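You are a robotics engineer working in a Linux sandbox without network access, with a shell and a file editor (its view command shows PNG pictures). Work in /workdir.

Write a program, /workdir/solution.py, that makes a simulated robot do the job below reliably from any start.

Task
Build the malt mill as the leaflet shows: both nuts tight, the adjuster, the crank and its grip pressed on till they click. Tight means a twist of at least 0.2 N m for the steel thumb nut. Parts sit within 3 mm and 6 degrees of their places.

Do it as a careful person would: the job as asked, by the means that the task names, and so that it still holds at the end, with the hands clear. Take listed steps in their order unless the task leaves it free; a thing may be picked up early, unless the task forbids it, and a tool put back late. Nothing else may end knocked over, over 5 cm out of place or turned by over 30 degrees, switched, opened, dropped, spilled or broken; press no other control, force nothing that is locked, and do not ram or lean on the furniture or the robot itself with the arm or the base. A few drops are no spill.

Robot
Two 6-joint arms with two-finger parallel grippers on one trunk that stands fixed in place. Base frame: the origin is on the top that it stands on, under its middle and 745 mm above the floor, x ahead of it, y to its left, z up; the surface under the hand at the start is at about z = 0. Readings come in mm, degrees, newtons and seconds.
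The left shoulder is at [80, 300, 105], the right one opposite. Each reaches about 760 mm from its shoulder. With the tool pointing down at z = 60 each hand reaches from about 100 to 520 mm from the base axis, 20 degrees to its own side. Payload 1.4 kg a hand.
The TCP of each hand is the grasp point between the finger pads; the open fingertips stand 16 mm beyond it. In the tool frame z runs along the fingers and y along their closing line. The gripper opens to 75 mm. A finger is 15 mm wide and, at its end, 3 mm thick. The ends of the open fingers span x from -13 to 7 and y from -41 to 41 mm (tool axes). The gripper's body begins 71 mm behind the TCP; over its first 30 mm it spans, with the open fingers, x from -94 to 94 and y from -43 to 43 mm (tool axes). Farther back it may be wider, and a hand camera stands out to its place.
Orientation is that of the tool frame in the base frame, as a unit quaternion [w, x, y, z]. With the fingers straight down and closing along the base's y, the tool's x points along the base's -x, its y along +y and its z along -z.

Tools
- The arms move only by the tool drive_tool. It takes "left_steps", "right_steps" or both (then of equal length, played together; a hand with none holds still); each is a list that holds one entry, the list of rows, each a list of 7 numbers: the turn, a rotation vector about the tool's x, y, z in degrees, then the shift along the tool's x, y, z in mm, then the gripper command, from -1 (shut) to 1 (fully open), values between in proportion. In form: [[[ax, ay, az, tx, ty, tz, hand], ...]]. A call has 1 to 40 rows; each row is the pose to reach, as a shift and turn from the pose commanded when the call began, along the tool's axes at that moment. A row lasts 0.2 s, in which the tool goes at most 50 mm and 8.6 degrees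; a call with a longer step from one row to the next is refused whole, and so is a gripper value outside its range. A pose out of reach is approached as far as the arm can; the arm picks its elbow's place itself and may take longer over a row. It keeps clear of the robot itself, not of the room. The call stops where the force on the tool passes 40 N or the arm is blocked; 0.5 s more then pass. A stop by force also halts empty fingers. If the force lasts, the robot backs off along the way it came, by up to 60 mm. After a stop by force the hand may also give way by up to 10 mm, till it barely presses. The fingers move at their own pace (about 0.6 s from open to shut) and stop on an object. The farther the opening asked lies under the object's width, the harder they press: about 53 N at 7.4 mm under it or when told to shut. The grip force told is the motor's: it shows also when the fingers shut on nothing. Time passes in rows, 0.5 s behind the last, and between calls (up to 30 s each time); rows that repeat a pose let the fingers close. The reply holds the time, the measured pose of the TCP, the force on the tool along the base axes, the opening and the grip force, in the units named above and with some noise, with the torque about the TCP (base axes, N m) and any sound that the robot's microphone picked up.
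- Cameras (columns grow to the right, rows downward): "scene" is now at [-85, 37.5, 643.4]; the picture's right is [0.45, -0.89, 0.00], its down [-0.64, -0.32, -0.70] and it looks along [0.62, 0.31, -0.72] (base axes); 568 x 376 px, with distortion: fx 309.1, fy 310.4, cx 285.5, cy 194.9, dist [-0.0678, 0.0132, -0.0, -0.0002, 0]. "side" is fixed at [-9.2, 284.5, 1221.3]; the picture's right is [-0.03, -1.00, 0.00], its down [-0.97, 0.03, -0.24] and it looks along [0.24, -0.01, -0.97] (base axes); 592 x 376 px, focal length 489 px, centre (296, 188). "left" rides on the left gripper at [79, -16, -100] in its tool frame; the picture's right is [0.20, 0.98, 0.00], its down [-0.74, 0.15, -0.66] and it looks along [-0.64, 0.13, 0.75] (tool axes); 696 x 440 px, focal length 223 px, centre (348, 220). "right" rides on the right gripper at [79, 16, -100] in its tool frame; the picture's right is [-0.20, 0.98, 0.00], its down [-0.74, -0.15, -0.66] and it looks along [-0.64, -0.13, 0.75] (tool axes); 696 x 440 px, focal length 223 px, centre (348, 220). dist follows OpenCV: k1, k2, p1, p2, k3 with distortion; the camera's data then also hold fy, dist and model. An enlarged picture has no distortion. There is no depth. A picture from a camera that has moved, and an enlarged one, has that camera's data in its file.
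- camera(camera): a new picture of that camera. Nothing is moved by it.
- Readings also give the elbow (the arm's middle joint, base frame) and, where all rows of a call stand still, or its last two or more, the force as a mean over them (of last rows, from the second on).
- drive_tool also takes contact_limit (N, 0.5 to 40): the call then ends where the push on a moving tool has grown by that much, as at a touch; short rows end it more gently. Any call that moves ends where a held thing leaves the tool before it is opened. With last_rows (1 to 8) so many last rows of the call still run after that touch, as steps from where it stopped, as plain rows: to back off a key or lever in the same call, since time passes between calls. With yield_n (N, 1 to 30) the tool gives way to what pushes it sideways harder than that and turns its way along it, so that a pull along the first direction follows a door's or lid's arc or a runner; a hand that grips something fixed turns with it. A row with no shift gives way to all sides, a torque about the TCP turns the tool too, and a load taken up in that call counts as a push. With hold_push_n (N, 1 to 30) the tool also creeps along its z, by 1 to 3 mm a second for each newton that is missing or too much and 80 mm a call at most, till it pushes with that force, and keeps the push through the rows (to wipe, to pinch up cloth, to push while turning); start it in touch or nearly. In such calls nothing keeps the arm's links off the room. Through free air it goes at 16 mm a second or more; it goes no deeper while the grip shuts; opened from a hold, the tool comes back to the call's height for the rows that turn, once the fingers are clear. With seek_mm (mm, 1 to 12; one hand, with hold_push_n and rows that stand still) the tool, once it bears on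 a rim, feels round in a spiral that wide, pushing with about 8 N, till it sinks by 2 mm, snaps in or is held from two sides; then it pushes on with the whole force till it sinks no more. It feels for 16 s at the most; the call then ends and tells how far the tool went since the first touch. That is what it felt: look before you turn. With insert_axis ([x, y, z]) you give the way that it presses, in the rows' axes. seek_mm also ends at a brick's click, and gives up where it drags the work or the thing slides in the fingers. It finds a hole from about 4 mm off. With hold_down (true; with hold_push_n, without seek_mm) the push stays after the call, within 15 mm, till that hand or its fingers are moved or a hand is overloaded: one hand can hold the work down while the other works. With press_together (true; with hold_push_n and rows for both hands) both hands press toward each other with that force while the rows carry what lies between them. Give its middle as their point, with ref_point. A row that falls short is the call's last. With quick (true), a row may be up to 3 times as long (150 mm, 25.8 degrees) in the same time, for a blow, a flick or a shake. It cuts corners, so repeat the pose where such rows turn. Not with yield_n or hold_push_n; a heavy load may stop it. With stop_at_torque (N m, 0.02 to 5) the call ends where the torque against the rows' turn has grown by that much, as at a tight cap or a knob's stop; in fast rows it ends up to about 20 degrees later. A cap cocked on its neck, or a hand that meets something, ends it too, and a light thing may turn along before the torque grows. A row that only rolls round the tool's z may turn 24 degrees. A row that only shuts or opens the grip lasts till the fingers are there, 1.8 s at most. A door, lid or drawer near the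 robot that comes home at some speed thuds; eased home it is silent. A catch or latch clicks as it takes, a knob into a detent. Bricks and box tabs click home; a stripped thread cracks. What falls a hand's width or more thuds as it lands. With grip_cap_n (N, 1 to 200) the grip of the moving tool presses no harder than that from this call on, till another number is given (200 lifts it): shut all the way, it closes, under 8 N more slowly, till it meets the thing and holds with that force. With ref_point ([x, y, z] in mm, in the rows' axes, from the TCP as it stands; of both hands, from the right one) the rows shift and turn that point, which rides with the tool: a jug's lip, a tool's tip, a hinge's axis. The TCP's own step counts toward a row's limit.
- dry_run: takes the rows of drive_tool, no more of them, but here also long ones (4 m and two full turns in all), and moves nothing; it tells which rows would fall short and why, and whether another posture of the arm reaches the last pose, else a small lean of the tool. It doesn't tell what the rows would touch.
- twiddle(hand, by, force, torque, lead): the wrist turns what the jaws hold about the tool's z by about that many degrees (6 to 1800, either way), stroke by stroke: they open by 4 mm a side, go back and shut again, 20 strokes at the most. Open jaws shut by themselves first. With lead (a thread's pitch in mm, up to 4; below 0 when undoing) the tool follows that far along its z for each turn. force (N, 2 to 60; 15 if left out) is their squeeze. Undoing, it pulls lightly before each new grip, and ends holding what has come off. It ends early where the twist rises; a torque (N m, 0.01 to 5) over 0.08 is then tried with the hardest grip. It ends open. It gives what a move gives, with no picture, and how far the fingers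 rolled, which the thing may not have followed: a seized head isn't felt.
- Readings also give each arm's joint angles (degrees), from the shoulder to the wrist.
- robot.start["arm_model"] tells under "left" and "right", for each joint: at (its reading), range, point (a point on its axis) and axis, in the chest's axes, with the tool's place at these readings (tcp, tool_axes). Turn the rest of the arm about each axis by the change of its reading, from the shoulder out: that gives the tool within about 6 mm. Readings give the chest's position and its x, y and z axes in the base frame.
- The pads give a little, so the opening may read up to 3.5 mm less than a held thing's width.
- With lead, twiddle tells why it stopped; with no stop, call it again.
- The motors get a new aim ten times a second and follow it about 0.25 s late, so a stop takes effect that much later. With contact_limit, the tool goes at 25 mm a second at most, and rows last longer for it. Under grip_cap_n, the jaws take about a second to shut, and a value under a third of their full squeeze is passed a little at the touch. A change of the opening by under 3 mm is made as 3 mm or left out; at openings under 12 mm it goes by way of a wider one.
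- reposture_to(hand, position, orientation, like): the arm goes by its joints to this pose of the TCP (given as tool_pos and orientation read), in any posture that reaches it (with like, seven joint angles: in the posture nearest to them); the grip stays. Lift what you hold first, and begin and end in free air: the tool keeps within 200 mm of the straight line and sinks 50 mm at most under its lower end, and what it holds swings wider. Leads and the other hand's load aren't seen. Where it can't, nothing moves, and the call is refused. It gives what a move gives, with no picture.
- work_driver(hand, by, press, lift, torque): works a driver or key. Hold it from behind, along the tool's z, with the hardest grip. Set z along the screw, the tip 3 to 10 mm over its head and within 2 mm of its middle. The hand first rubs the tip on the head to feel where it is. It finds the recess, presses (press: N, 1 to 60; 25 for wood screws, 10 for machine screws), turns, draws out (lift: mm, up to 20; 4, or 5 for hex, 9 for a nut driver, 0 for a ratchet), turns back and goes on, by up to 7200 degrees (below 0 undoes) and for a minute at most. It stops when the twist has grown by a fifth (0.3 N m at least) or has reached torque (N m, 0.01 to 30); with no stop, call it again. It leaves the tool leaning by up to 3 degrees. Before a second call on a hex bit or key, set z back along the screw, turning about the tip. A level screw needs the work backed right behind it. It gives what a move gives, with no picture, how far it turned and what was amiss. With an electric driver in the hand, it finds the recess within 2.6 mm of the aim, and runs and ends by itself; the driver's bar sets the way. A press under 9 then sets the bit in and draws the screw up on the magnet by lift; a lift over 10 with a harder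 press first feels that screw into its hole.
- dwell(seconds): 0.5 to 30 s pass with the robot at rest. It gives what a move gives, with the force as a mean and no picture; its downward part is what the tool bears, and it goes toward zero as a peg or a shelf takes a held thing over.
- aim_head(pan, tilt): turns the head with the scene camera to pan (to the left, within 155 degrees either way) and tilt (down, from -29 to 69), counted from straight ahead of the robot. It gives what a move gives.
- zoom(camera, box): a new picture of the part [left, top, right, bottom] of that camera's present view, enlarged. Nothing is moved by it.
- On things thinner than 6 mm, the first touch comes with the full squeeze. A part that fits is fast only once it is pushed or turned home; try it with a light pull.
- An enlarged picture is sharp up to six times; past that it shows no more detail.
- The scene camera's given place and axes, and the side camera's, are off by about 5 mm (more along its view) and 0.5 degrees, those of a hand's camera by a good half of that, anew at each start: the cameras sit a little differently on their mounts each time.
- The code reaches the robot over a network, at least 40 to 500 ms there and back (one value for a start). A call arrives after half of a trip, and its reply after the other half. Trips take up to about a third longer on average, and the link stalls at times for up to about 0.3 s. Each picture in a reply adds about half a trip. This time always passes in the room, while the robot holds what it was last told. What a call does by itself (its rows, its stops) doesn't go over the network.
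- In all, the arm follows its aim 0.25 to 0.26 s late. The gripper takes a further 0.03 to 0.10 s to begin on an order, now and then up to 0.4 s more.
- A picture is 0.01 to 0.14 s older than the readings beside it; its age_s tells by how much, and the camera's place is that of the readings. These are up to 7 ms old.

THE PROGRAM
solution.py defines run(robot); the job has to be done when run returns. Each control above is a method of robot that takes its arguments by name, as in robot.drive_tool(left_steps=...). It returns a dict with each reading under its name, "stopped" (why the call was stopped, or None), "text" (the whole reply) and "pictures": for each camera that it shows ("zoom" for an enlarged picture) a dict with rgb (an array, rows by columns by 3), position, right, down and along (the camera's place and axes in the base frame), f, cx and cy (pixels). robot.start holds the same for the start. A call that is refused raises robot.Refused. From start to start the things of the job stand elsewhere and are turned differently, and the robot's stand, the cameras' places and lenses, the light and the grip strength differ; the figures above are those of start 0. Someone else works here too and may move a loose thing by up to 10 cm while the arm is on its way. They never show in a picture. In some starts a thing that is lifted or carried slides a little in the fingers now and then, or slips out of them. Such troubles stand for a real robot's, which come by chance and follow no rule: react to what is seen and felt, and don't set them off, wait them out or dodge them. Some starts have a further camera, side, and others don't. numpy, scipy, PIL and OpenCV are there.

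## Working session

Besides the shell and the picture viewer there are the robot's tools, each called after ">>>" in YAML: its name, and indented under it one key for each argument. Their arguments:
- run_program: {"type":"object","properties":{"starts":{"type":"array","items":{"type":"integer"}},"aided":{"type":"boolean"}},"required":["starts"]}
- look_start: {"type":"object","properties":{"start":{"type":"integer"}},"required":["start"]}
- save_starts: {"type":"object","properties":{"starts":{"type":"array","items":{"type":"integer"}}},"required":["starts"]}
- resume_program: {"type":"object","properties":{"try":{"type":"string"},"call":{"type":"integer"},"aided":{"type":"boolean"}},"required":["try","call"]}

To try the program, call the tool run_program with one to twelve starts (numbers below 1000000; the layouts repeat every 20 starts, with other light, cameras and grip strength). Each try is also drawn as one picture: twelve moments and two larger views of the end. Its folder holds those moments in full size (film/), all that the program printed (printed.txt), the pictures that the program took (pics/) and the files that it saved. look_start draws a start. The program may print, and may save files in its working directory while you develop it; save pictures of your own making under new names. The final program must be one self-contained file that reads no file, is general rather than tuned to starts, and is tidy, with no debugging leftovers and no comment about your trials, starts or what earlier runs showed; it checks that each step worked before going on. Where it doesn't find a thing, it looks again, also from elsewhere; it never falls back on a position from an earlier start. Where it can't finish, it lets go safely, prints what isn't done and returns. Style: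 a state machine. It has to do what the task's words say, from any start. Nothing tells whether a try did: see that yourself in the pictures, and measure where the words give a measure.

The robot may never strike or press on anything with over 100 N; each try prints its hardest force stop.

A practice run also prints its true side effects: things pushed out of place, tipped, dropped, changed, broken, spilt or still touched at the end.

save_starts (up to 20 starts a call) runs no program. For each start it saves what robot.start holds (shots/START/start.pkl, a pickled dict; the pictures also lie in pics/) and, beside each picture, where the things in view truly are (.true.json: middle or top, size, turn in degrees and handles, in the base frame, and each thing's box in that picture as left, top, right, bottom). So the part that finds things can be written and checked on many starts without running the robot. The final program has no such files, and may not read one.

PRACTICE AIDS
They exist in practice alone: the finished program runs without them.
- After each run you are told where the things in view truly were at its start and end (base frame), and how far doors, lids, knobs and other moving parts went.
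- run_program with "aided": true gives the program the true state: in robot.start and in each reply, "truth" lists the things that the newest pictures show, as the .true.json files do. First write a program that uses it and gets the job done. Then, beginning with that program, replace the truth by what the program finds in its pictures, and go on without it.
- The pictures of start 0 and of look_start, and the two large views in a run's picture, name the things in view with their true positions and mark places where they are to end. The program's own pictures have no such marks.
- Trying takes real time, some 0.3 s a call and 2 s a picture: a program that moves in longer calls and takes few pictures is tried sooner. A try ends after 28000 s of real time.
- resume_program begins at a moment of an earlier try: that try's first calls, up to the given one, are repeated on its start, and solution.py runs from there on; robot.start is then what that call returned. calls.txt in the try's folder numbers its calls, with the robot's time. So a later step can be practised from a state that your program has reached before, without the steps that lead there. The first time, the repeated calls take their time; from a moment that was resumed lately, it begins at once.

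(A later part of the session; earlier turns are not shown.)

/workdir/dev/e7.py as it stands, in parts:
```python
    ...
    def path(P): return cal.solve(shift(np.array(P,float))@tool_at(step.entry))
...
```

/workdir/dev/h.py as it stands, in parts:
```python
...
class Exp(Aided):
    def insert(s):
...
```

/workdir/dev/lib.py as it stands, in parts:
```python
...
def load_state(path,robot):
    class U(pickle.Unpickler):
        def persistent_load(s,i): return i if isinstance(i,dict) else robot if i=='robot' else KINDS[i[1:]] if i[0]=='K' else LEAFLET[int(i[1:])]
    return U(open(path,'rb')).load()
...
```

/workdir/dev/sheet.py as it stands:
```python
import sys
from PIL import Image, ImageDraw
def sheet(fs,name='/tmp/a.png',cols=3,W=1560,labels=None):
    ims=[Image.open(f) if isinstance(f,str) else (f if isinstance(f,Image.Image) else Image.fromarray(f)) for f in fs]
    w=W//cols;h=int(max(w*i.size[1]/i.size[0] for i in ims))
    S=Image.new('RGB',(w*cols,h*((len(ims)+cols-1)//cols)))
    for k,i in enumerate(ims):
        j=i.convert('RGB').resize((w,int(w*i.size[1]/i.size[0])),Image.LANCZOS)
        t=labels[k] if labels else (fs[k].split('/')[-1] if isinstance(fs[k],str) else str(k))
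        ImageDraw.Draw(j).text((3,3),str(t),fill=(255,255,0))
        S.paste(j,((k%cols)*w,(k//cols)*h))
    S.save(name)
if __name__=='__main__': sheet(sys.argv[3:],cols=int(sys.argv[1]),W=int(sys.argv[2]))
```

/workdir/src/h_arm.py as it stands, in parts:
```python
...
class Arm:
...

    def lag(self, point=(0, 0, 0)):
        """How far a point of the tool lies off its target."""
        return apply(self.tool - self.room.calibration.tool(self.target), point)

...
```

```bash
cd /workdir; f(){ grep -v "^STATE [GIC]" runs/024_start$1/log.txt | cut -c1-130 | sed 's/(0, 0, 0)/-/'; }; f 3 | tail -9; echo == 4; f 4 | awk '/^inspect crank/{p=1} p'; echo == 10; f 10 | awk '/^inspect adj/{p=1} p'
```

```text
sight nut 0.47 0.48 [-0. -0.1 -0. -0.2 -0.2 0.3] #42 @156
sight nut 0.44 0.45 [-0. -0.1 -0. -0.2 0.  0.1] #43 @159
sight nut 0.44 0.42 [-0. -0.1 -0. -0.3 0.3 0.1] #44 @162
miss [-0.9 0.6 0.2] [ 0.7 -0.3 -0.3] 33.80 @162
shut 22.30 52.40 [ 0.3 0.3 -0.9] @163
lifted [-0. -0.1 -2.3] [ 0.4 1.4 -1. ] @165
held 0.37 0.40 [ 0.5 3.2 -0.6 0.3 0. -1.1] 22.30 #45 @166
ROBOT drive_tool stopped in row 6 (left hand): the held thing left the tool; the commanded pose is now the measured one None @167
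TROUBLE stopped in row 6 (left hand): the held thing left the tool; the commanded pose is now the measured one @167
== 4
inspect crank [7.3 3.7 5.3 2.6 2.6] [ 0.3 0.4 0.2 -0.3 -0.4 -0.2] #38 #39 @134
PLAN 2 crank 23.75 22 5 tilt-29/90 z40 tilt-14/-60 z46 False @134
sight crank 0.44 0.48 [-0.2 0. -0.3 -0.3 0.3 0.3] #40 @136
sight crank 0.40 0.45 [-0. -0. -0.5 -0.2 -0.1 0.8] #41 @140
sight crank 0.45 0.42 [ 0. -0.  0.1 -0.5 0.  0.1] #42 @143
miss [-0.9 0.1 -1.2] [0.7 0.1 0.5] 31.80 @143
shut 21.40 57.70 [-0. -0.1 0.5] @144
lifted [-1.2 -0.2 -5.6] [-0.7 0.5 -0.7] @146
held 0.49 0.53 [ 0.1 -0.1 0.1 -0.5 0.1 -0.3] 21.40 #43 @147
STATE PUT_DOWN @147
held 0.44 0.44 [-0.3 -1.  0.2 -0.4 0.  0.5] 21.40 #44 @151
down [-0.2 -1.2 1. ] 1.00 @152
inspect crank [ 9.4 -3.  4.  2.6 2.6] [ 1.4 0.9 -0.5 0.7 -0.6 -2.9] #45 #46 @159
PLAN 2 crank 11.52 6.80 5 tilt-41/-140 z44 tilt-40/179 z213 True @159
sight crank 0.56 0.57 [-0.2 -0.3 0.  0.8 -0.4 0.3] #47 @161
sight crank 0.58 0.58 [-0.3 -0.5 -0.2 -0.1 -0.7 0.8] #48 @164
sight crank 0.56 0.56 [-0.2 -1.2 -0.8 -0.2 -0.7 1. ] #49 @167
miss [ 0.9 1. -0.6] [-0.2 -0.5 0.1] 16.40 @167
shut 7.00 57.90 [-0. -0.6 -0.3] @168
lifted [-0.3 -0.5 -4.1] [-0.2 -1. -1.1] @170
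held 0.61 0.62 [-0.2 -0. -0.1 -0.5 0.6 -0. ] 7.00 #50 @171
held 0.63 0.63 [-0.1 0.1 0.  0.1 -0.2 0. ] 7.00 #51 #52 @175
offset 0.38 [-0. -0.  0.2 0.6 0.1 0.6] #53 #54 @175
sway 0.54 [ 1.7 -0.2 0. ] #55 @175
go 21 - [0. 0. 0.] [-1.2 0.8 -1.3] -0.80 0 @176
go 21 - [-0.8 0.6 0. ] [-0.1 0.2 -0.7] -1.60 0 @177
go 16.00 - [-0.9 0.7 0. ] [-0. -0.4 -0. ] -1.00 0 @178
go 11.00 - [-0.9 0.7 0. ] [ 0.5 -0.6 -0.9] 0.10 0 @179
go 8.00 - [-0.9 0.7 0. ] [ 0.7 -0.1 -1.1] 0.40 0 @180
inserted 6.91 @180
force 3 [1.2 0.5 3.8] [ 0.4 -1.  0.2] 7.00 @181
unloaded [ 0.2 -0.1 3.3] [ 0.1 -0.9 0. ] @182
crank #56 @187
poke tilt-29/-170 z208 @187
force 3 [ 0. -2.4 7.1] [ 0. -0.2 5.5] @192
force 6 [-0.7 -1.3 6.5] [-1.3 -0.6 8.7] @193
force 9 [-1.2 -0.8 5.7] [-0.9 -0.3 12.1] @194
force 12 [-1.7 -0.3 5.5] [-1.3 -0.1 15.3] @195
force 15 [-2.  0.7 4.1] [-0.5 -0.5 16.7] @196
force 18 [-2.6 1.2 3.7] [ 0.4 0.8 19.1] @197
force 21 [-2.6 1.8 2.2] [-0.9 -0.6 22.7] @198
force 24 [-3.6 2.6 2. ] [-0.5 -0.6 23.9] @199
force 27 [-2.8 2.7 1.9] [-0.6 -1. 29.1] @200
force 30 [-3.9 2.7 1.7] [ 0.  0.4 31.2] @201
unloaded [-2.1 -0.9 5.8] @202
mill 0.48 [-0.2 0.4 0.4 2.1 0.8 -0.5] #57 #58 @206
check 0.59 [-0. -0.4 2.5 0.8 0.2 1.6] #59 @206
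inspect grip [-1.8 -1.9] [-4.3 8.3 -2.6 -0.8 14.6 -7.6] #60 #61 @210
STATE SURVEY @210
TROUBLE lost grip @210
STATE SURVEY @211
TROUBLE lost grip @211
STATE SURVEY @212
TROUBLE lost grip @212
STATE SURVEY @213
TROUBLE lost grip @213
== 10
inspect adjuster [10.1 7.3] [-1.1 -1.3 -3.2 -0.5 0.2 -0.1] #27 #28 @99
PLAN 2 adjuster 15.67 23 5 tilt-21/142 z33 tilt-19/-173 z175 True @99
sight adjuster 0.53 0.53 [-0.  0. -0.  0.1 -0.2 0.5] #29 @101
sight adjuster 0.51 0.51 [-0.  0. -0. -0.1 -0.2 0.5] #30 @103
sight adjuster 0.47 0.48 [ 0.  0. -0.  0.1 -0.2 0.5] #31 @106
miss [-0.1 -0.3 -0. ] [0.3 0.3 0. ] 32.60 @106
shut 21.80 54.60 [0.7 0.5 0.2] @107
lifted [-0.2 0.9 -3.8] [0. 0.7 0. ] @109
held 0.63 0.63 [ 0.1 0.1 -0. -0.2 0.1 0.3] 21.80 #32 @110
held 0.72 0.72 [-0.2 0.3 0.1 -0.3 0.1 0.6] 21.80 #33 #34 @114
offset 0.54 [-0.  0.1 -0.1 0.7 0.2 0.5] #35 #36 @114
sway 0.59 [ 1.9 0.4 -0. ] #37 @114
go 15 - [0. 0. 0.] [ 1. -0.9 -0.2] 0.80 0 @115
go 15 - [ 0.7 -0.6 0. ] [ 0.5 -0.1 0. ] -0.10 0 @116
go 10.00 - [ 1.1 -0.7 0. ] [-0.4 0.  2.3] 1.80 0 @117
go 5.00 - [ 1.1 -0.7 0. ] [ 4.5 -0.  6.8] 3.50 0 @118
go 16.00 - [ 1.1 -0.7 0. ] [-0.8 0.3 -1.3] -0.50 0 @119
go 15 - [ 1.1 -0.7 0. ] [-0.9 0.3 0.2] 0.50 0 @120
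go 15 - [ 0.4 -0.5 0. ] [0.4 0.5 0.5] 0.20 0 @121
go 10.00 - [ 0.7 -0.1 0. ] [0.7 0.2 2.1] 1.60 0 @122
go 5.00 - [ 0.7 -0.1 0. ] [3.8 0.5 6.8] 3.60 0 @123
go 3.00 - [ 0.7 -0.1 0. ] [6.8 0.4 8.6] 4.40 0 @124
go 16.00 - [ 0.7 -0.1 0. ] [-0.3 0.2 -1.5] -1.00 0 @125
held 0.71 0.71 [-0. -0.2 0. -0.1 0.  0.2] 21.80 #38 #39 @127
offset 0.52 [-0.  0.1 -0.  0.7 0.5 0. ] #40 #41 @127
sway 0.55 [ 2.  0.3 -0. ] #42 @127
go 15 - [ 0.7 -0.1 0. ] [ 0.  0.1 -0.3] -0.90 0 @128
go 10.00 - [ 0.7 -0.  0. ] [ 1.3 -0.2 0.6] 0.60 0 @129
go 5.00 - [ 0.7 -0.  0. ] [1.4 0.1 0.3] 0.40 0 @130
go 3.00 - [ 0.7 -0.  0. ] [ 1.6 -0.1 0.1] 1.00 0 @131
inserted 3.09 @131
force 3 [ 0.5 -3.  2.1] [-0.1 0.2 1.8] 21.80 @132
force 6 [ 0.4 -3.1 1.8] [ 0.4 -0.8 4.9] 21.80 @133
force 9 [ 0.6 -3.2 1.6] [1.3 0. 7.8] 21.80 @134
force 12 [ 1.1 -3.4 1.4] [ 0. -0.1 11.1] 21.80 @135
force 15 [ 0.9 -3.8 0.9] [-0.4 1.3 13.3] 21.80 @136
force 18 [ 1.3 -2.9 1.9] [-0.1 -0.3 16.4] 21.80 @137
force 21 [ 1.7 -2.7 0.4] [ 0.4 -1.2 19.9] 21.80 @138
force 24 [ 1. -2.3 -1.5] [ 0.7 -0.9 19.7] 21.80 @139
force 27 [ 1.2 -1.9 -2.6] [ 0.4 -0.2 22.8] 21.80 @140
force 30 [ 1.1 -1.4 -3. ] [-0.2 -0.7 25.6] 21.80 @141
unloaded [ 1. -4.7 0.6] [-0.8 0.2 2. ] @142
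mill 0.52 [-0.2 0.6 0.1 0.2 0.1 1.2] #43 #44 @148
check 0.50 [ 0.3 -1.4 0.  0.6 0.2 0.4] #45 @148
inspect bush [9.5 4.7] [ 0.5 -0.7 -0. -0.1 0.8 1.2] #46 #47 @152
PLAN 3 bush 20.81 22 5 tilt40/102 z37 tilt39/-89 z59 True @152
sight bush 0.54 0.55 [-0.  0.  0. -0.5 -0.6 0.5] #48 @154
sight bush 0.52 0.52 [-0.  0.  0. -0.4 -0.3 0.6] #49 @157
sight bush 0.48 0.48 [ 0.  0.  0. -0.5 -0.5 0.5] #50 @161
miss [ 0.7 -0.2 0.4] [-0.7 0. -0.5] 32.90 @161
shut 20.40 54.90 [-1.1 0.1 -0.5] @162
lifted [-2.4 -0.4 -7.4] [-0.2 0.1 -0.3] @164
held 0.57 0.57 [-1.1 0.3 -1.  1.4 0.1 -1.9] 20.40 #51 @165
TROUBLE no free way for the arm @165
```

```bash
cd /workdir/dev; a=../runs/024_start4/ov; b=../runs/024_start10/ov; python sheet.py 3 1650 $a/052.jpg $a/055.jpg $a/056.jpg $a/059.jpg $a/060.jpg $a/061.jpg $b/034.jpg $b/037.jpg $b/045.jpg; grep -i -n "click\|sound" ../runs/024_start*/printed.txt | head; python - <<'E'
import pickle,sys
sys.path.insert(0,'.')
import h
from lib import *
b=load_state('/workdir/runs/024_start10/states/131.pkl',None);print(b.arm.reply)
E
```

```text
{'stopped': None, 'text': "time_s: 237.1\nleft_tool_pos: [313.6, 302.3, 181.5]\nleft_orientation: [0.184, -0.054, 0.981, -0.001]\nleft_wrist_force: [-0.1, 0.6, 1.0]\nleft_wrist_torque: [0.03, 0.02, 0.05]\nleft_grip_width: 21.8\nleft_finger_force: 55.3\nleft_joint angles: [-1.0, -12.7, 0.0, 103.0, 68.5, 90.7, 5.2]\nleft_elbow: [22.3, 299.0, 362.9]\nright_tool_pos: [397.1, -297.4, 118.4]\nright_orientation: [-0.012, 0.0, 1.0, 0.001]\nright_wrist_force: [-0.1, -0.5, -0.5]\nright_wrist_torque: [0.01, -0.01, -0.01]\nright_grip_width: 74.9\nright_finger_force: 0.1\nright_joint angles: [0.3, 25.8, 0.0, 74.5, 81.0, 89.8, 0.3]\nright_elbow: [195.0, -298.8, 342.9]\nleft joints allow a turn about the tool's z of: [130.0, -120.0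]\nchest position: [-0.0, -0.0, 105.0]\nchest axes: [[1.0, 0.0, 0.0], [0.0, 1.0, 0.0], [0.0, 0.0, 1.0]]\nhead pan, tilt: [28.9, 53.8]", 'time_s': 237.1, 'left_tool_pos': [313.6, 302.3, 181.5], 'left_orientation': [0.184, -0.054, 0.981, -0.001], 'left_wrist_force': [-0.1, 0.6, 1.0], 'left_wrist_torque': [0.03, 0.02, 0.05], 'left_grip_width': 21.8, 'left_finger_force': 55.3, 'left_joint angles': [-1.0, -12.7, 0.0, 103.0, 68.5, 90.7, 5.2], 'left_elbow': [22.3, 299.0, 362.9], 'right_tool_pos': [397.1, -297.4, 118.4], 'right_orientation': [-0.012, 0.0, 1.0, 0.001], 'right_wrist_force': [-0.1, -0.5, -0.5], 'right_wrist_torque': [0.01, -0.01, -0.01], 'right_grip_width': 74.9, 'right_finger_force': 0.1, 'right_joint angles': [0.3, 25.8, 0.0, 74.5, 81.0, 89.8, 0.3], 'right_elbow': [195.0, -298.8, 342.9], "left joints allow a turn about the tool's z of": [130.0, -120.0], 'chest position': [-0.0, -0.0, 105.0], 'chest axes': [[1.0, 0.0, 0.0], [0.0, 1.0, 0.0], [0.0, 0.0, 1.0]], 'head pan, tilt': [28.9, 53.8]}
```

View /tmp/a.png

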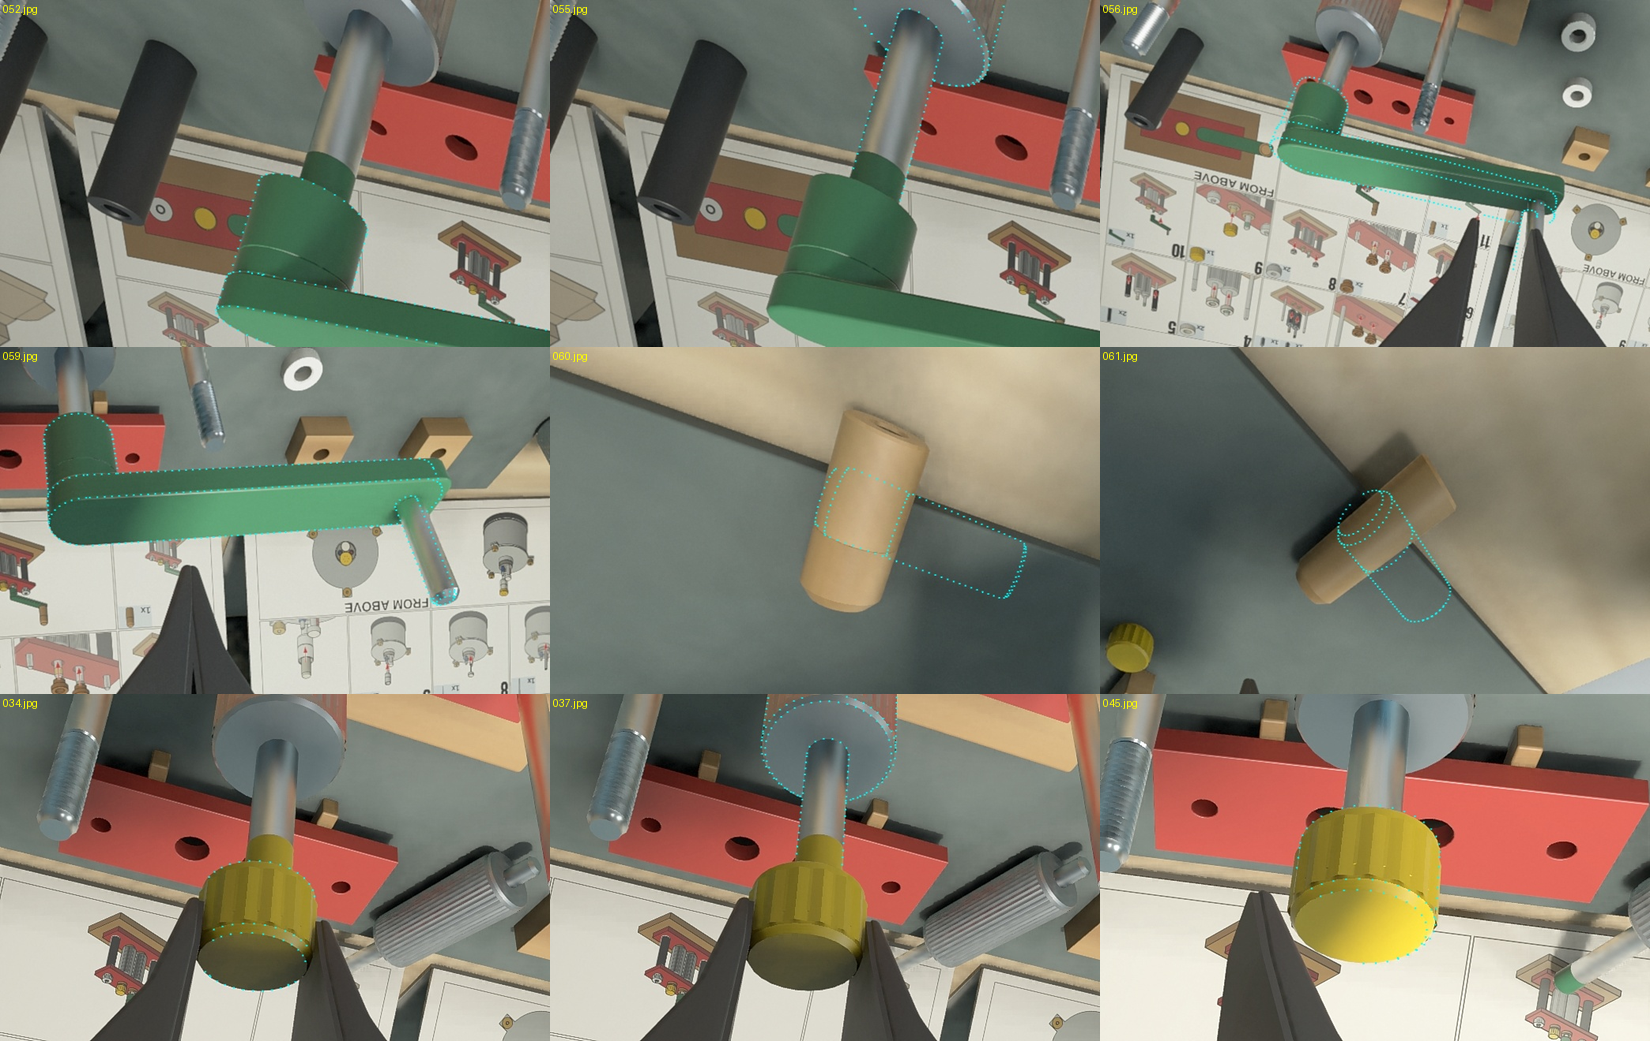

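```bash
cd /workdir/dev
cat e4.py t13.py; export OMP_NUM_THREADS=1; (timeout 500 python t13.py 0 22 3 45 66 > /tmp/p1.txt & timeout 500 python t13.py 8 29 12 57 38 > /tmp/p2.txt; wait); cat /tmp/p1.txt /tmp/p2.txt
```

```text
import sys;sys.path.insert(0,'/workdir/dev')
from lib import *
def run(robot):
    t0=time.process_time();room=Room();arm=Arm(robot,room);out=[]
    plate=[t for t in robot.start['truth'] if 'plate' in t['name']][0]['centre'] if not isinstance(robot.start['truth'],dict) else [t for t in robot.start['truth']['things'] if 'plate' in t['name']][0]['centre']
    mill=np.array([plate[0]-145,320,41.])
    box=lambda c,s:Thing(Kind('x',Shape().box((0,0,0),s)),shift(c))
    room.things=[box((400,350,85),(600,1200,170)),box((mill[0]+380,300,300),(200,1500,600)),box((-30,0,400),(130,130,800)),box((250,-330,250),(700,200,500))]
    arm.reset();up=arm.target+[0,-13,-7,-2,0,0];arm.glide(np.linspace(arm.target,up,10),np.full(10,20.),jaws=SHUT);arm.feel_friction()
    print('friction',arm.friction,arm.bias,arm.tool[:3,3],room.clearance(arm.target[None],0))
    def shot(tag,pts): d=pack(take_view(arm,pts));d['tag']=tag;d['err']=arm.aim-arm.reading;d['ways']=arm.ways;d['lag']=arm.target-arm.joints;out.append(d)
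    P=patch(np.array([340,310,30.]),200);Q,N=viewpoints(room,P,(380,430),(0,12),0);arm.travel(Q[effort(Q,arm.target).argmin()]);shot('first',P)
    M=apply(shift(mill)@turn(2,90),np.r_[np.stack(grid((-112,0,112),(-68,68),(-20,)),1),np.stack(grid((-75,75),(-15,15),(128,)),1)]);Q,N=viewpoints(room,M,(240,320),(0,45),0,8000);print(len(Q))
    chosen=[arm.target]
    for k in range(11):
        d=np.min([length((Q-c)*[1,1,1,1,1,.6]) for c in chosen],0);chosen.append(Q[d.argmax()])
    chosen=chosen[1:]
    while chosen:
        q=chosen.pop(effort(np.array(chosen),arm.target).argmin());arm.travel(q)
        shot('cal',M)
    for j,y in enumerate(np.linspace(-370,420,6)):
        for x in (-150,10,165)[::(-1)**j]:
            p=mill*[1,1,0]+[x,y,20];P=patch(p,125);Q,N=viewpoints(room,P,(290,350),(0,22),0,5000)
            if not len(Q): print('none',p);continue
            arm.travel(Q[(effort(Q,arm.target)+15*angle_between(N,UP)).argmin()])
            shot('survey',P)
    pickle.dump(out,open('views.pkl','wb'));print('lag',np.std([d['lag'] for d in out],0),'cpu',time.process_time()-t0)
from lib import *
for s in map(int,sys.argv[1:]):
    V,c,B=survey_data(s);bench=B@turn(2,-90)@shift([45,0,-41.6]);base=Thing(BASE,B);T=true_parts(s,bench);t0=time.time()
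    sur=surroundings(bench);others=[base,Thing(BENCH,bench)]+sur
    P=find_parts([k for k in PARTS for _ in range(k.count)],Sweep(V,bench[:3,3]-[330,490,0],bench[:3,3]+[250,530,0],[base]+sur),others);o=[]
    for f in P:
        p=f.thing;d,t=min((length(p.middle()-c),t) for k,c,t in T if k is p.kind);tl=angle_between(p.frame[:3,2],UP)
        o.append('%s %.2f'%(p.kind.name[:5],f.score)+(' BAD(%.0f %.0f/%.0f %s)'%(d,tl,t,p.middle().round()) if d>4.5 or (abs(tl-t)>12 and not(p.kind.reversible and abs(tl+t-180)<12)) else ''))
    false=[(round(float(f.score),2),f.thing.kind.name) for f in find_parts.all if min(length(f.thing.middle()-c) for k,c,t in T)>25]
    print(s,len(P),'%.0fs'%(time.time()-t0),', '.join(o),'| false',sorted(false)[::-1][:3],len(find_parts.all),flush=True)
0 15 33s ring 1.09, bush 1.07, ring 1.02, tube 0.97, nut 0.96, nut 0.95, adjus 0.95, bush 0.93, bush 0.92, end p 0.91, bush 0.90, long  0.74, short 0.72, grip 0.64, crank 0.43 BAD(216 90/90 [314. -48.  23.]) | false [(0.49, 'bush'), (0.45, 'short roller'), (0.44, 'ring')] 110
22 16 31s nut 1.11, bush 1.03, bush 0.98, crank 0.93, ring 0.92, adjus 0.92, bush 0.91, end p 0.86, long  0.86 BAD(78 0/90 [423. 708.  71.]), bush 0.79, tube 0.79, tube 0.77, ring 0.75, nut 0.68, grip 0.59 BAD(31 3/90 [139.  -7.  31.]), short 0.50 BAD(72 89/0 [440. 649.  27.]) | false [(0.59, 'grip'), (0.53, 'tube'), (0.48, 'bush')] 102
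3 16 31s ring 1.17, end p 1.11, ring 1.11, nut 1.08, nut 1.01, bush 1.00, tube 1.00, tube 0.95, bush 0.94, bush 0.92, crank 0.90, bush 0.88, adjus 0.86, grip 0.83, long  0.64, short 0.53 | false [(0.68, 'ring'), (0.48, 'tube'), (0.47, 'long roller')] 102
45 15 29s ring 1.29, end p 1.23, ring 1.10, bush 1.08, bush 1.07, bush 1.03, bush 1.02, nut 0.99, nut 0.97, tube 0.91, adjus 0.87, tube 0.84, crank 0.84, grip 0.76, long  0.75 | false [(0.61, 'tube'), (0.6, 'tube'), (0.58, 'tube')] 103
66 14 27s ring 1.24, end p 1.10, bush 1.09, tube 1.05, nut 1.03, ring 1.02, bush 1.02, bush 1.01, tube 0.98, adjus 0.91, nut 0.89, crank 0.82, short 0.81, grip 0.67 | false [(0.35, 'tube'), (0.34, 'tube'), (0.32, 'long roller')] 101
8 15 23s ring 1.13, end p 1.12, nut 1.12, ring 1.10, nut 1.05, bush 1.04, bush 0.98, adjus 0.98, tube 0.95, bush 0.91, crank 0.89, tube 0.87, long  0.70, short 0.52 BAD(134 90/90 [451. 582.  44.]), grip 0.50 | false [(0.54, 'tube'), (0.52, 'short roller'), (0.52, 'short roller')] 97
29 16 30s end p 1.17, nut 1.12, tube 1.11, ring 1.06, nut 0.99, adjus 0.99, bush 0.96, bush 0.95, tube 0.95, bush 0.88, crank 0.87, bush 0.87, grip 0.79, long  0.71, short 0.66, ring 0.56 BAD(3 0/90 [283. 698.  13.]) | false [(0.53, 'bush'), (0.49, 'tube'), (0.39, 'bush')] 101
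12 16 27s tube 1.09, nut 1.08, ring 1.08, end p 1.07, tube 1.06, bush 1.04, bush 1.03, bush 1.00, bush 0.96, nut 0.94, adjus 0.92, crank 0.85, short 0.81, long  0.78, grip 0.77, ring 0.43 BAD(591 91/0 [14.  4. 13.]) | false [(0.63, 'nut'), (0.62, 'nut'), (0.55, 'tube')] 100
57 15 31s ring 1.24, ring 1.23, bush 1.08, tube 1.03, tube 1.02, end p 1.00, nut 0.96, bush 0.94, bush 0.94, adjus 0.93, nut 0.90, short 0.74, grip 0.73, crank 0.70, long  0.59 BAD(247 91/83 [450. 655.  26.]) | false [(0.59, 'long roller'), (0.59, 'long roller'), (0.55, 'ring')] 93
38 16 32s ring 1.34, ring 1.29, bush 1.11, tube 1.11, bush 1.09, nut 1.01, tube 1.01, bush 0.98, nut 0.94, end p 0.94, bush 0.92, crank 0.78, adjus 0.76, long  0.69, grip 0.43 BAD(892 0/90 [171. 735.  32.]), short 0.43 BAD(6 89/90 [516. 619.  22.]) | false [(0.52, 'nut'), (0.43, 'grip'), (0.39, 'grip')] 104
```

```bash
cd /workdir && ls -la . src dev && wc -l src/* dev/*.py && cat go
```

```text
.:
total 48
drwxr-xr-x  8 agent agent 4096 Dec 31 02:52 .
drwxr-xr-x 22 root  root  4096 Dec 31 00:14 ..
drwxr-xr-x  3 agent agent 4096 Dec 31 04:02 dev
-rwxr-xr-x  1 agent agent  332 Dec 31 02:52 go
drwxr-xr-x  2 agent agent 4096 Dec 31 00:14 pics
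drwxr-xr-x 40 agent agent 4096 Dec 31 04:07 runs
drwxr-xr-x 32 agent agent 4096 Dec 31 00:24 shots
-rw-r--r--  1 agent agent  113 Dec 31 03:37 solution.py
drwxr-xr-x  2 agent agent 4096 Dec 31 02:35 src
drwxr-xr-x  3 agent agent 4096 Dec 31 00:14 start0

dev:
total 252
drwxr-xr-x 3 agent agent  4096 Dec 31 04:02 .
drwxr-xr-x 8 agent agent  4096 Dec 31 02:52 ..
drwxr-xr-x 2 agent agent  4096 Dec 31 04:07 __pycache__
-rw-r--r-- 1 agent agent   843 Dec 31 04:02 c1.py
-rw-r--r-- 1 agent agent   449 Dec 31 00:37 cal0.py
-rw-r--r-- 1 agent agent  1299 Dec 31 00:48 d1.py
-rw-r--r-- 1 agent agent  3084 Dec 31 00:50 d2.py
-rw-r--r-- 1 agent agent  1000 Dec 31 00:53 d3.py
-rw-r--r-- 1 agent agent   830 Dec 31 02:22 d4.py
-rw-r--r-- 1 agent agent   608 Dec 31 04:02 d5.py
-rw-r--r-- 1 agent agent  2170 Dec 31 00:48 dims.py
-rw-r--r-- 1 agent agent  1343 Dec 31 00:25 e1.py
-rw-r--r-- 1 agent agent  1798 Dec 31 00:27 e2.py
-rw-r--r-- 1 agent agent  2817 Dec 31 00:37 e3.py
-rw-r--r-- 1 agent agent  2110 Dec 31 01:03 e4.py
-rw-r--r-- 1 agent agent  3830 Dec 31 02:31 e5.py
-rw-r--r-- 1 agent agent  1219 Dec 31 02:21 e6.py
-rw-r--r-- 1 agent agent  1070 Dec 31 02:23 e7.py
-rw-r--r-- 1 agent agent  2191 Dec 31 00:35 errm.py
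-rw-r--r-- 1 agent agent  1248 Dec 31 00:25 exp0.py
-rw-r--r-- 1 agent agent  1054 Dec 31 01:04 fake.py
-rw-r--r-- 1 agent agent  1129 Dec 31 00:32 g1.py
-rw-r--r-- 1 agent agent  6455 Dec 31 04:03 h.py
-rw-r--r-- 1 agent agent  1891 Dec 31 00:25 kin0.py
-rw-r--r-- 1 agent agent  5093 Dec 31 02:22 lib.py
-rw-r--r-- 1 agent agent   728 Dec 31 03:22 n1.py
-rw-r--r-- 1 agent agent  5427 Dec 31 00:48 old_sift_calib.py
-rw-r--r-- 1 agent agent   896 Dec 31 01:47 p1.py
-rw-r--r-- 1 agent agent   807 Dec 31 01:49 p2.py
-rw-r--r-- 1 agent agent  1154 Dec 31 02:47 p3.py
-rw-r--r-- 1 agent agent  1040 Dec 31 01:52 p4.py
-rw-r--r-- 1 agent agent   754 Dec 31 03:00 r1.py
-rw-r--r-- 1 agent agent   392 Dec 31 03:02 r2.py
-rw-r--r-- 1 agent agent  4233 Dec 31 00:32 sfm.py
-rw-r--r-- 1 agent agent   758 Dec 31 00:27 sheet.py
-rw-r--r-- 1 agent agent  1125 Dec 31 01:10 t1.py
-rw-r--r-- 1 agent agent  1007 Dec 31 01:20 t10.py
-rw-r--r-- 1 agent agent   905 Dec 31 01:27 t11.py
-rw-r--r-- 1 agent agent   856 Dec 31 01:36 t12.py
-rw-r--r-- 1 agent agent   959 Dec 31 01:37 t13.py
-rw-r--r-- 1 agent agent  1133 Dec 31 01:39 t14.py
-rw-r--r-- 1 agent agent   733 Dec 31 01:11 t2.py
-rw-r--r-- 1 agent agent  3271 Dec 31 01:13 t3.py
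-rw-r--r-- 1 agent agent   812 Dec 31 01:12 t4.py
-rw-r--r-- 1 agent agent   561 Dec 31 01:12 t5.py
-rw-r--r-- 1 agent agent   758 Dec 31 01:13 t6.py
-rw-r--r-- 1 agent agent   608 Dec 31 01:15 t7.py
-rw-r--r-- 1 agent agent  1658 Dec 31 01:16 t8.py
-rw-r--r-- 1 agent agent  1196 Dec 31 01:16 t9.py
-rw-r--r-- 1 agent agent  1010 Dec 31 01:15 t_cal.py
-rw-r--r-- 1 agent agent   492 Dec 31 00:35 trk.py
-rw-r--r-- 1 agent agent   783 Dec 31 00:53 trk2.py
-rw-r--r-- 1 agent agent 28632 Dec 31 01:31 true_fits.pkl

src:
total 124
drwxr-xr-x 2 agent agent  4096 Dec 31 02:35 .
drwxr-xr-x 8 agent agent  4096 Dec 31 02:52 ..
-rw-r--r-- 1 agent agent   675 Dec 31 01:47 a_head.py
-rw-r--r-- 1 agent agent  7110 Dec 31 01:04 b_kin.py
-rw-r--r-- 1 agent agent  2611 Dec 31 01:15 c_calib.py
-rw-r--r-- 1 agent agent  6679 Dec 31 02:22 d_shapes.py
-rw-r--r-- 1 agent agent 11545 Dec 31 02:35 e_vision.py
-rw-r--r-- 1 agent agent  9212 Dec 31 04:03 f_parts.py
-rw-r--r-- 1 agent agent  8299 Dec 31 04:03 g_room.py
-rw-r--r-- 1 agent agent  5950 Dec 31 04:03 h_arm.py
-rw-r--r-- 1 agent agent  2944 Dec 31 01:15 i_eye.py
-rw-r--r-- 1 agent agent 11904 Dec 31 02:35 j_find.py
-rw-r--r-- 1 agent agent  7892 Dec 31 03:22 k_plan.py
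-rw-r--r-- 1 agent agent 13123 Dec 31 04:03 l_hand.py
-rw-r--r-- 1 agent agent  6293 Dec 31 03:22 m_builder.py
    22 src/a_head.py
   181 src/b_kin.py
    58 src/c_calib.py
   135 src/d_shapes.py
   224 src/e_vision.py
   190 src/f_parts.py
   149 src/g_room.py
   128 src/h_arm.py
    57 src/i_eye.py
   215 src/j_find.py
   155 src/k_plan.py
   248 src/l_hand.py
   127 src/m_builder.py
    12 dev/c1.py
     8 dev/cal0.py
    18 dev/d1.py
    40 dev/d2.py
    19 dev/d3.py
    14 dev/d4.py
     8 dev/d5.py
    31 dev/dims.py
    20 dev/e1.py
    34 dev/e2.py
    41 dev/e3.py
    27 dev/e4.py
    46 dev/e5.py
    18 dev/e6.py
    18 dev/e7.py
    39 dev/errm.py
    28 dev/exp0.py
    15 dev/fake.py
    21 dev/g1.py
    91 dev/h.py
    37 dev/kin0.py
    80 dev/lib.py
    11 dev/n1.py
   106 dev/old_sift_calib.py
    10 dev/p1.py
    18 dev/p2.py
    17 dev/p3.py
    13 dev/p4.py
    12 dev/r1.py
     6 dev/r2.py
    68 dev/sfm.py
    13 dev/sheet.py
    17 dev/t1.py
    15 dev/t10.py
    15 dev/t11.py
    14 dev/t12.py
    10 dev/t13.py
    14 dev/t14.py
    14 dev/t2.py
    50 dev/t3.py
    12 dev/t4.py
    11 dev/t5.py
    11 dev/t6.py
     9 dev/t7.py
    21 dev/t8.py
    21 dev/t9.py
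    12 dev/t_cal.py
     9 dev/trk.py
    16 dev/trk2.py
  3099 total
#!/bin/bash
# ./go UNTIL [run:call ...]
u=$1; shift; d=""; for a in "$@"; do s=${a#*start}; d="$d ${s%%:*}:'$a',"; done
[ -n "$d" ] && st="{$d}" || st=None
printf "import sys;sys.path.insert(0,'/workdir/dev')\nimport h\ndef run(robot): h.run(robot,until=$u,state=$st${CLS:+,cls=h.$CLS}${FIX:+,fix=h.$FIX})\n" > /workdir/solution.py
```

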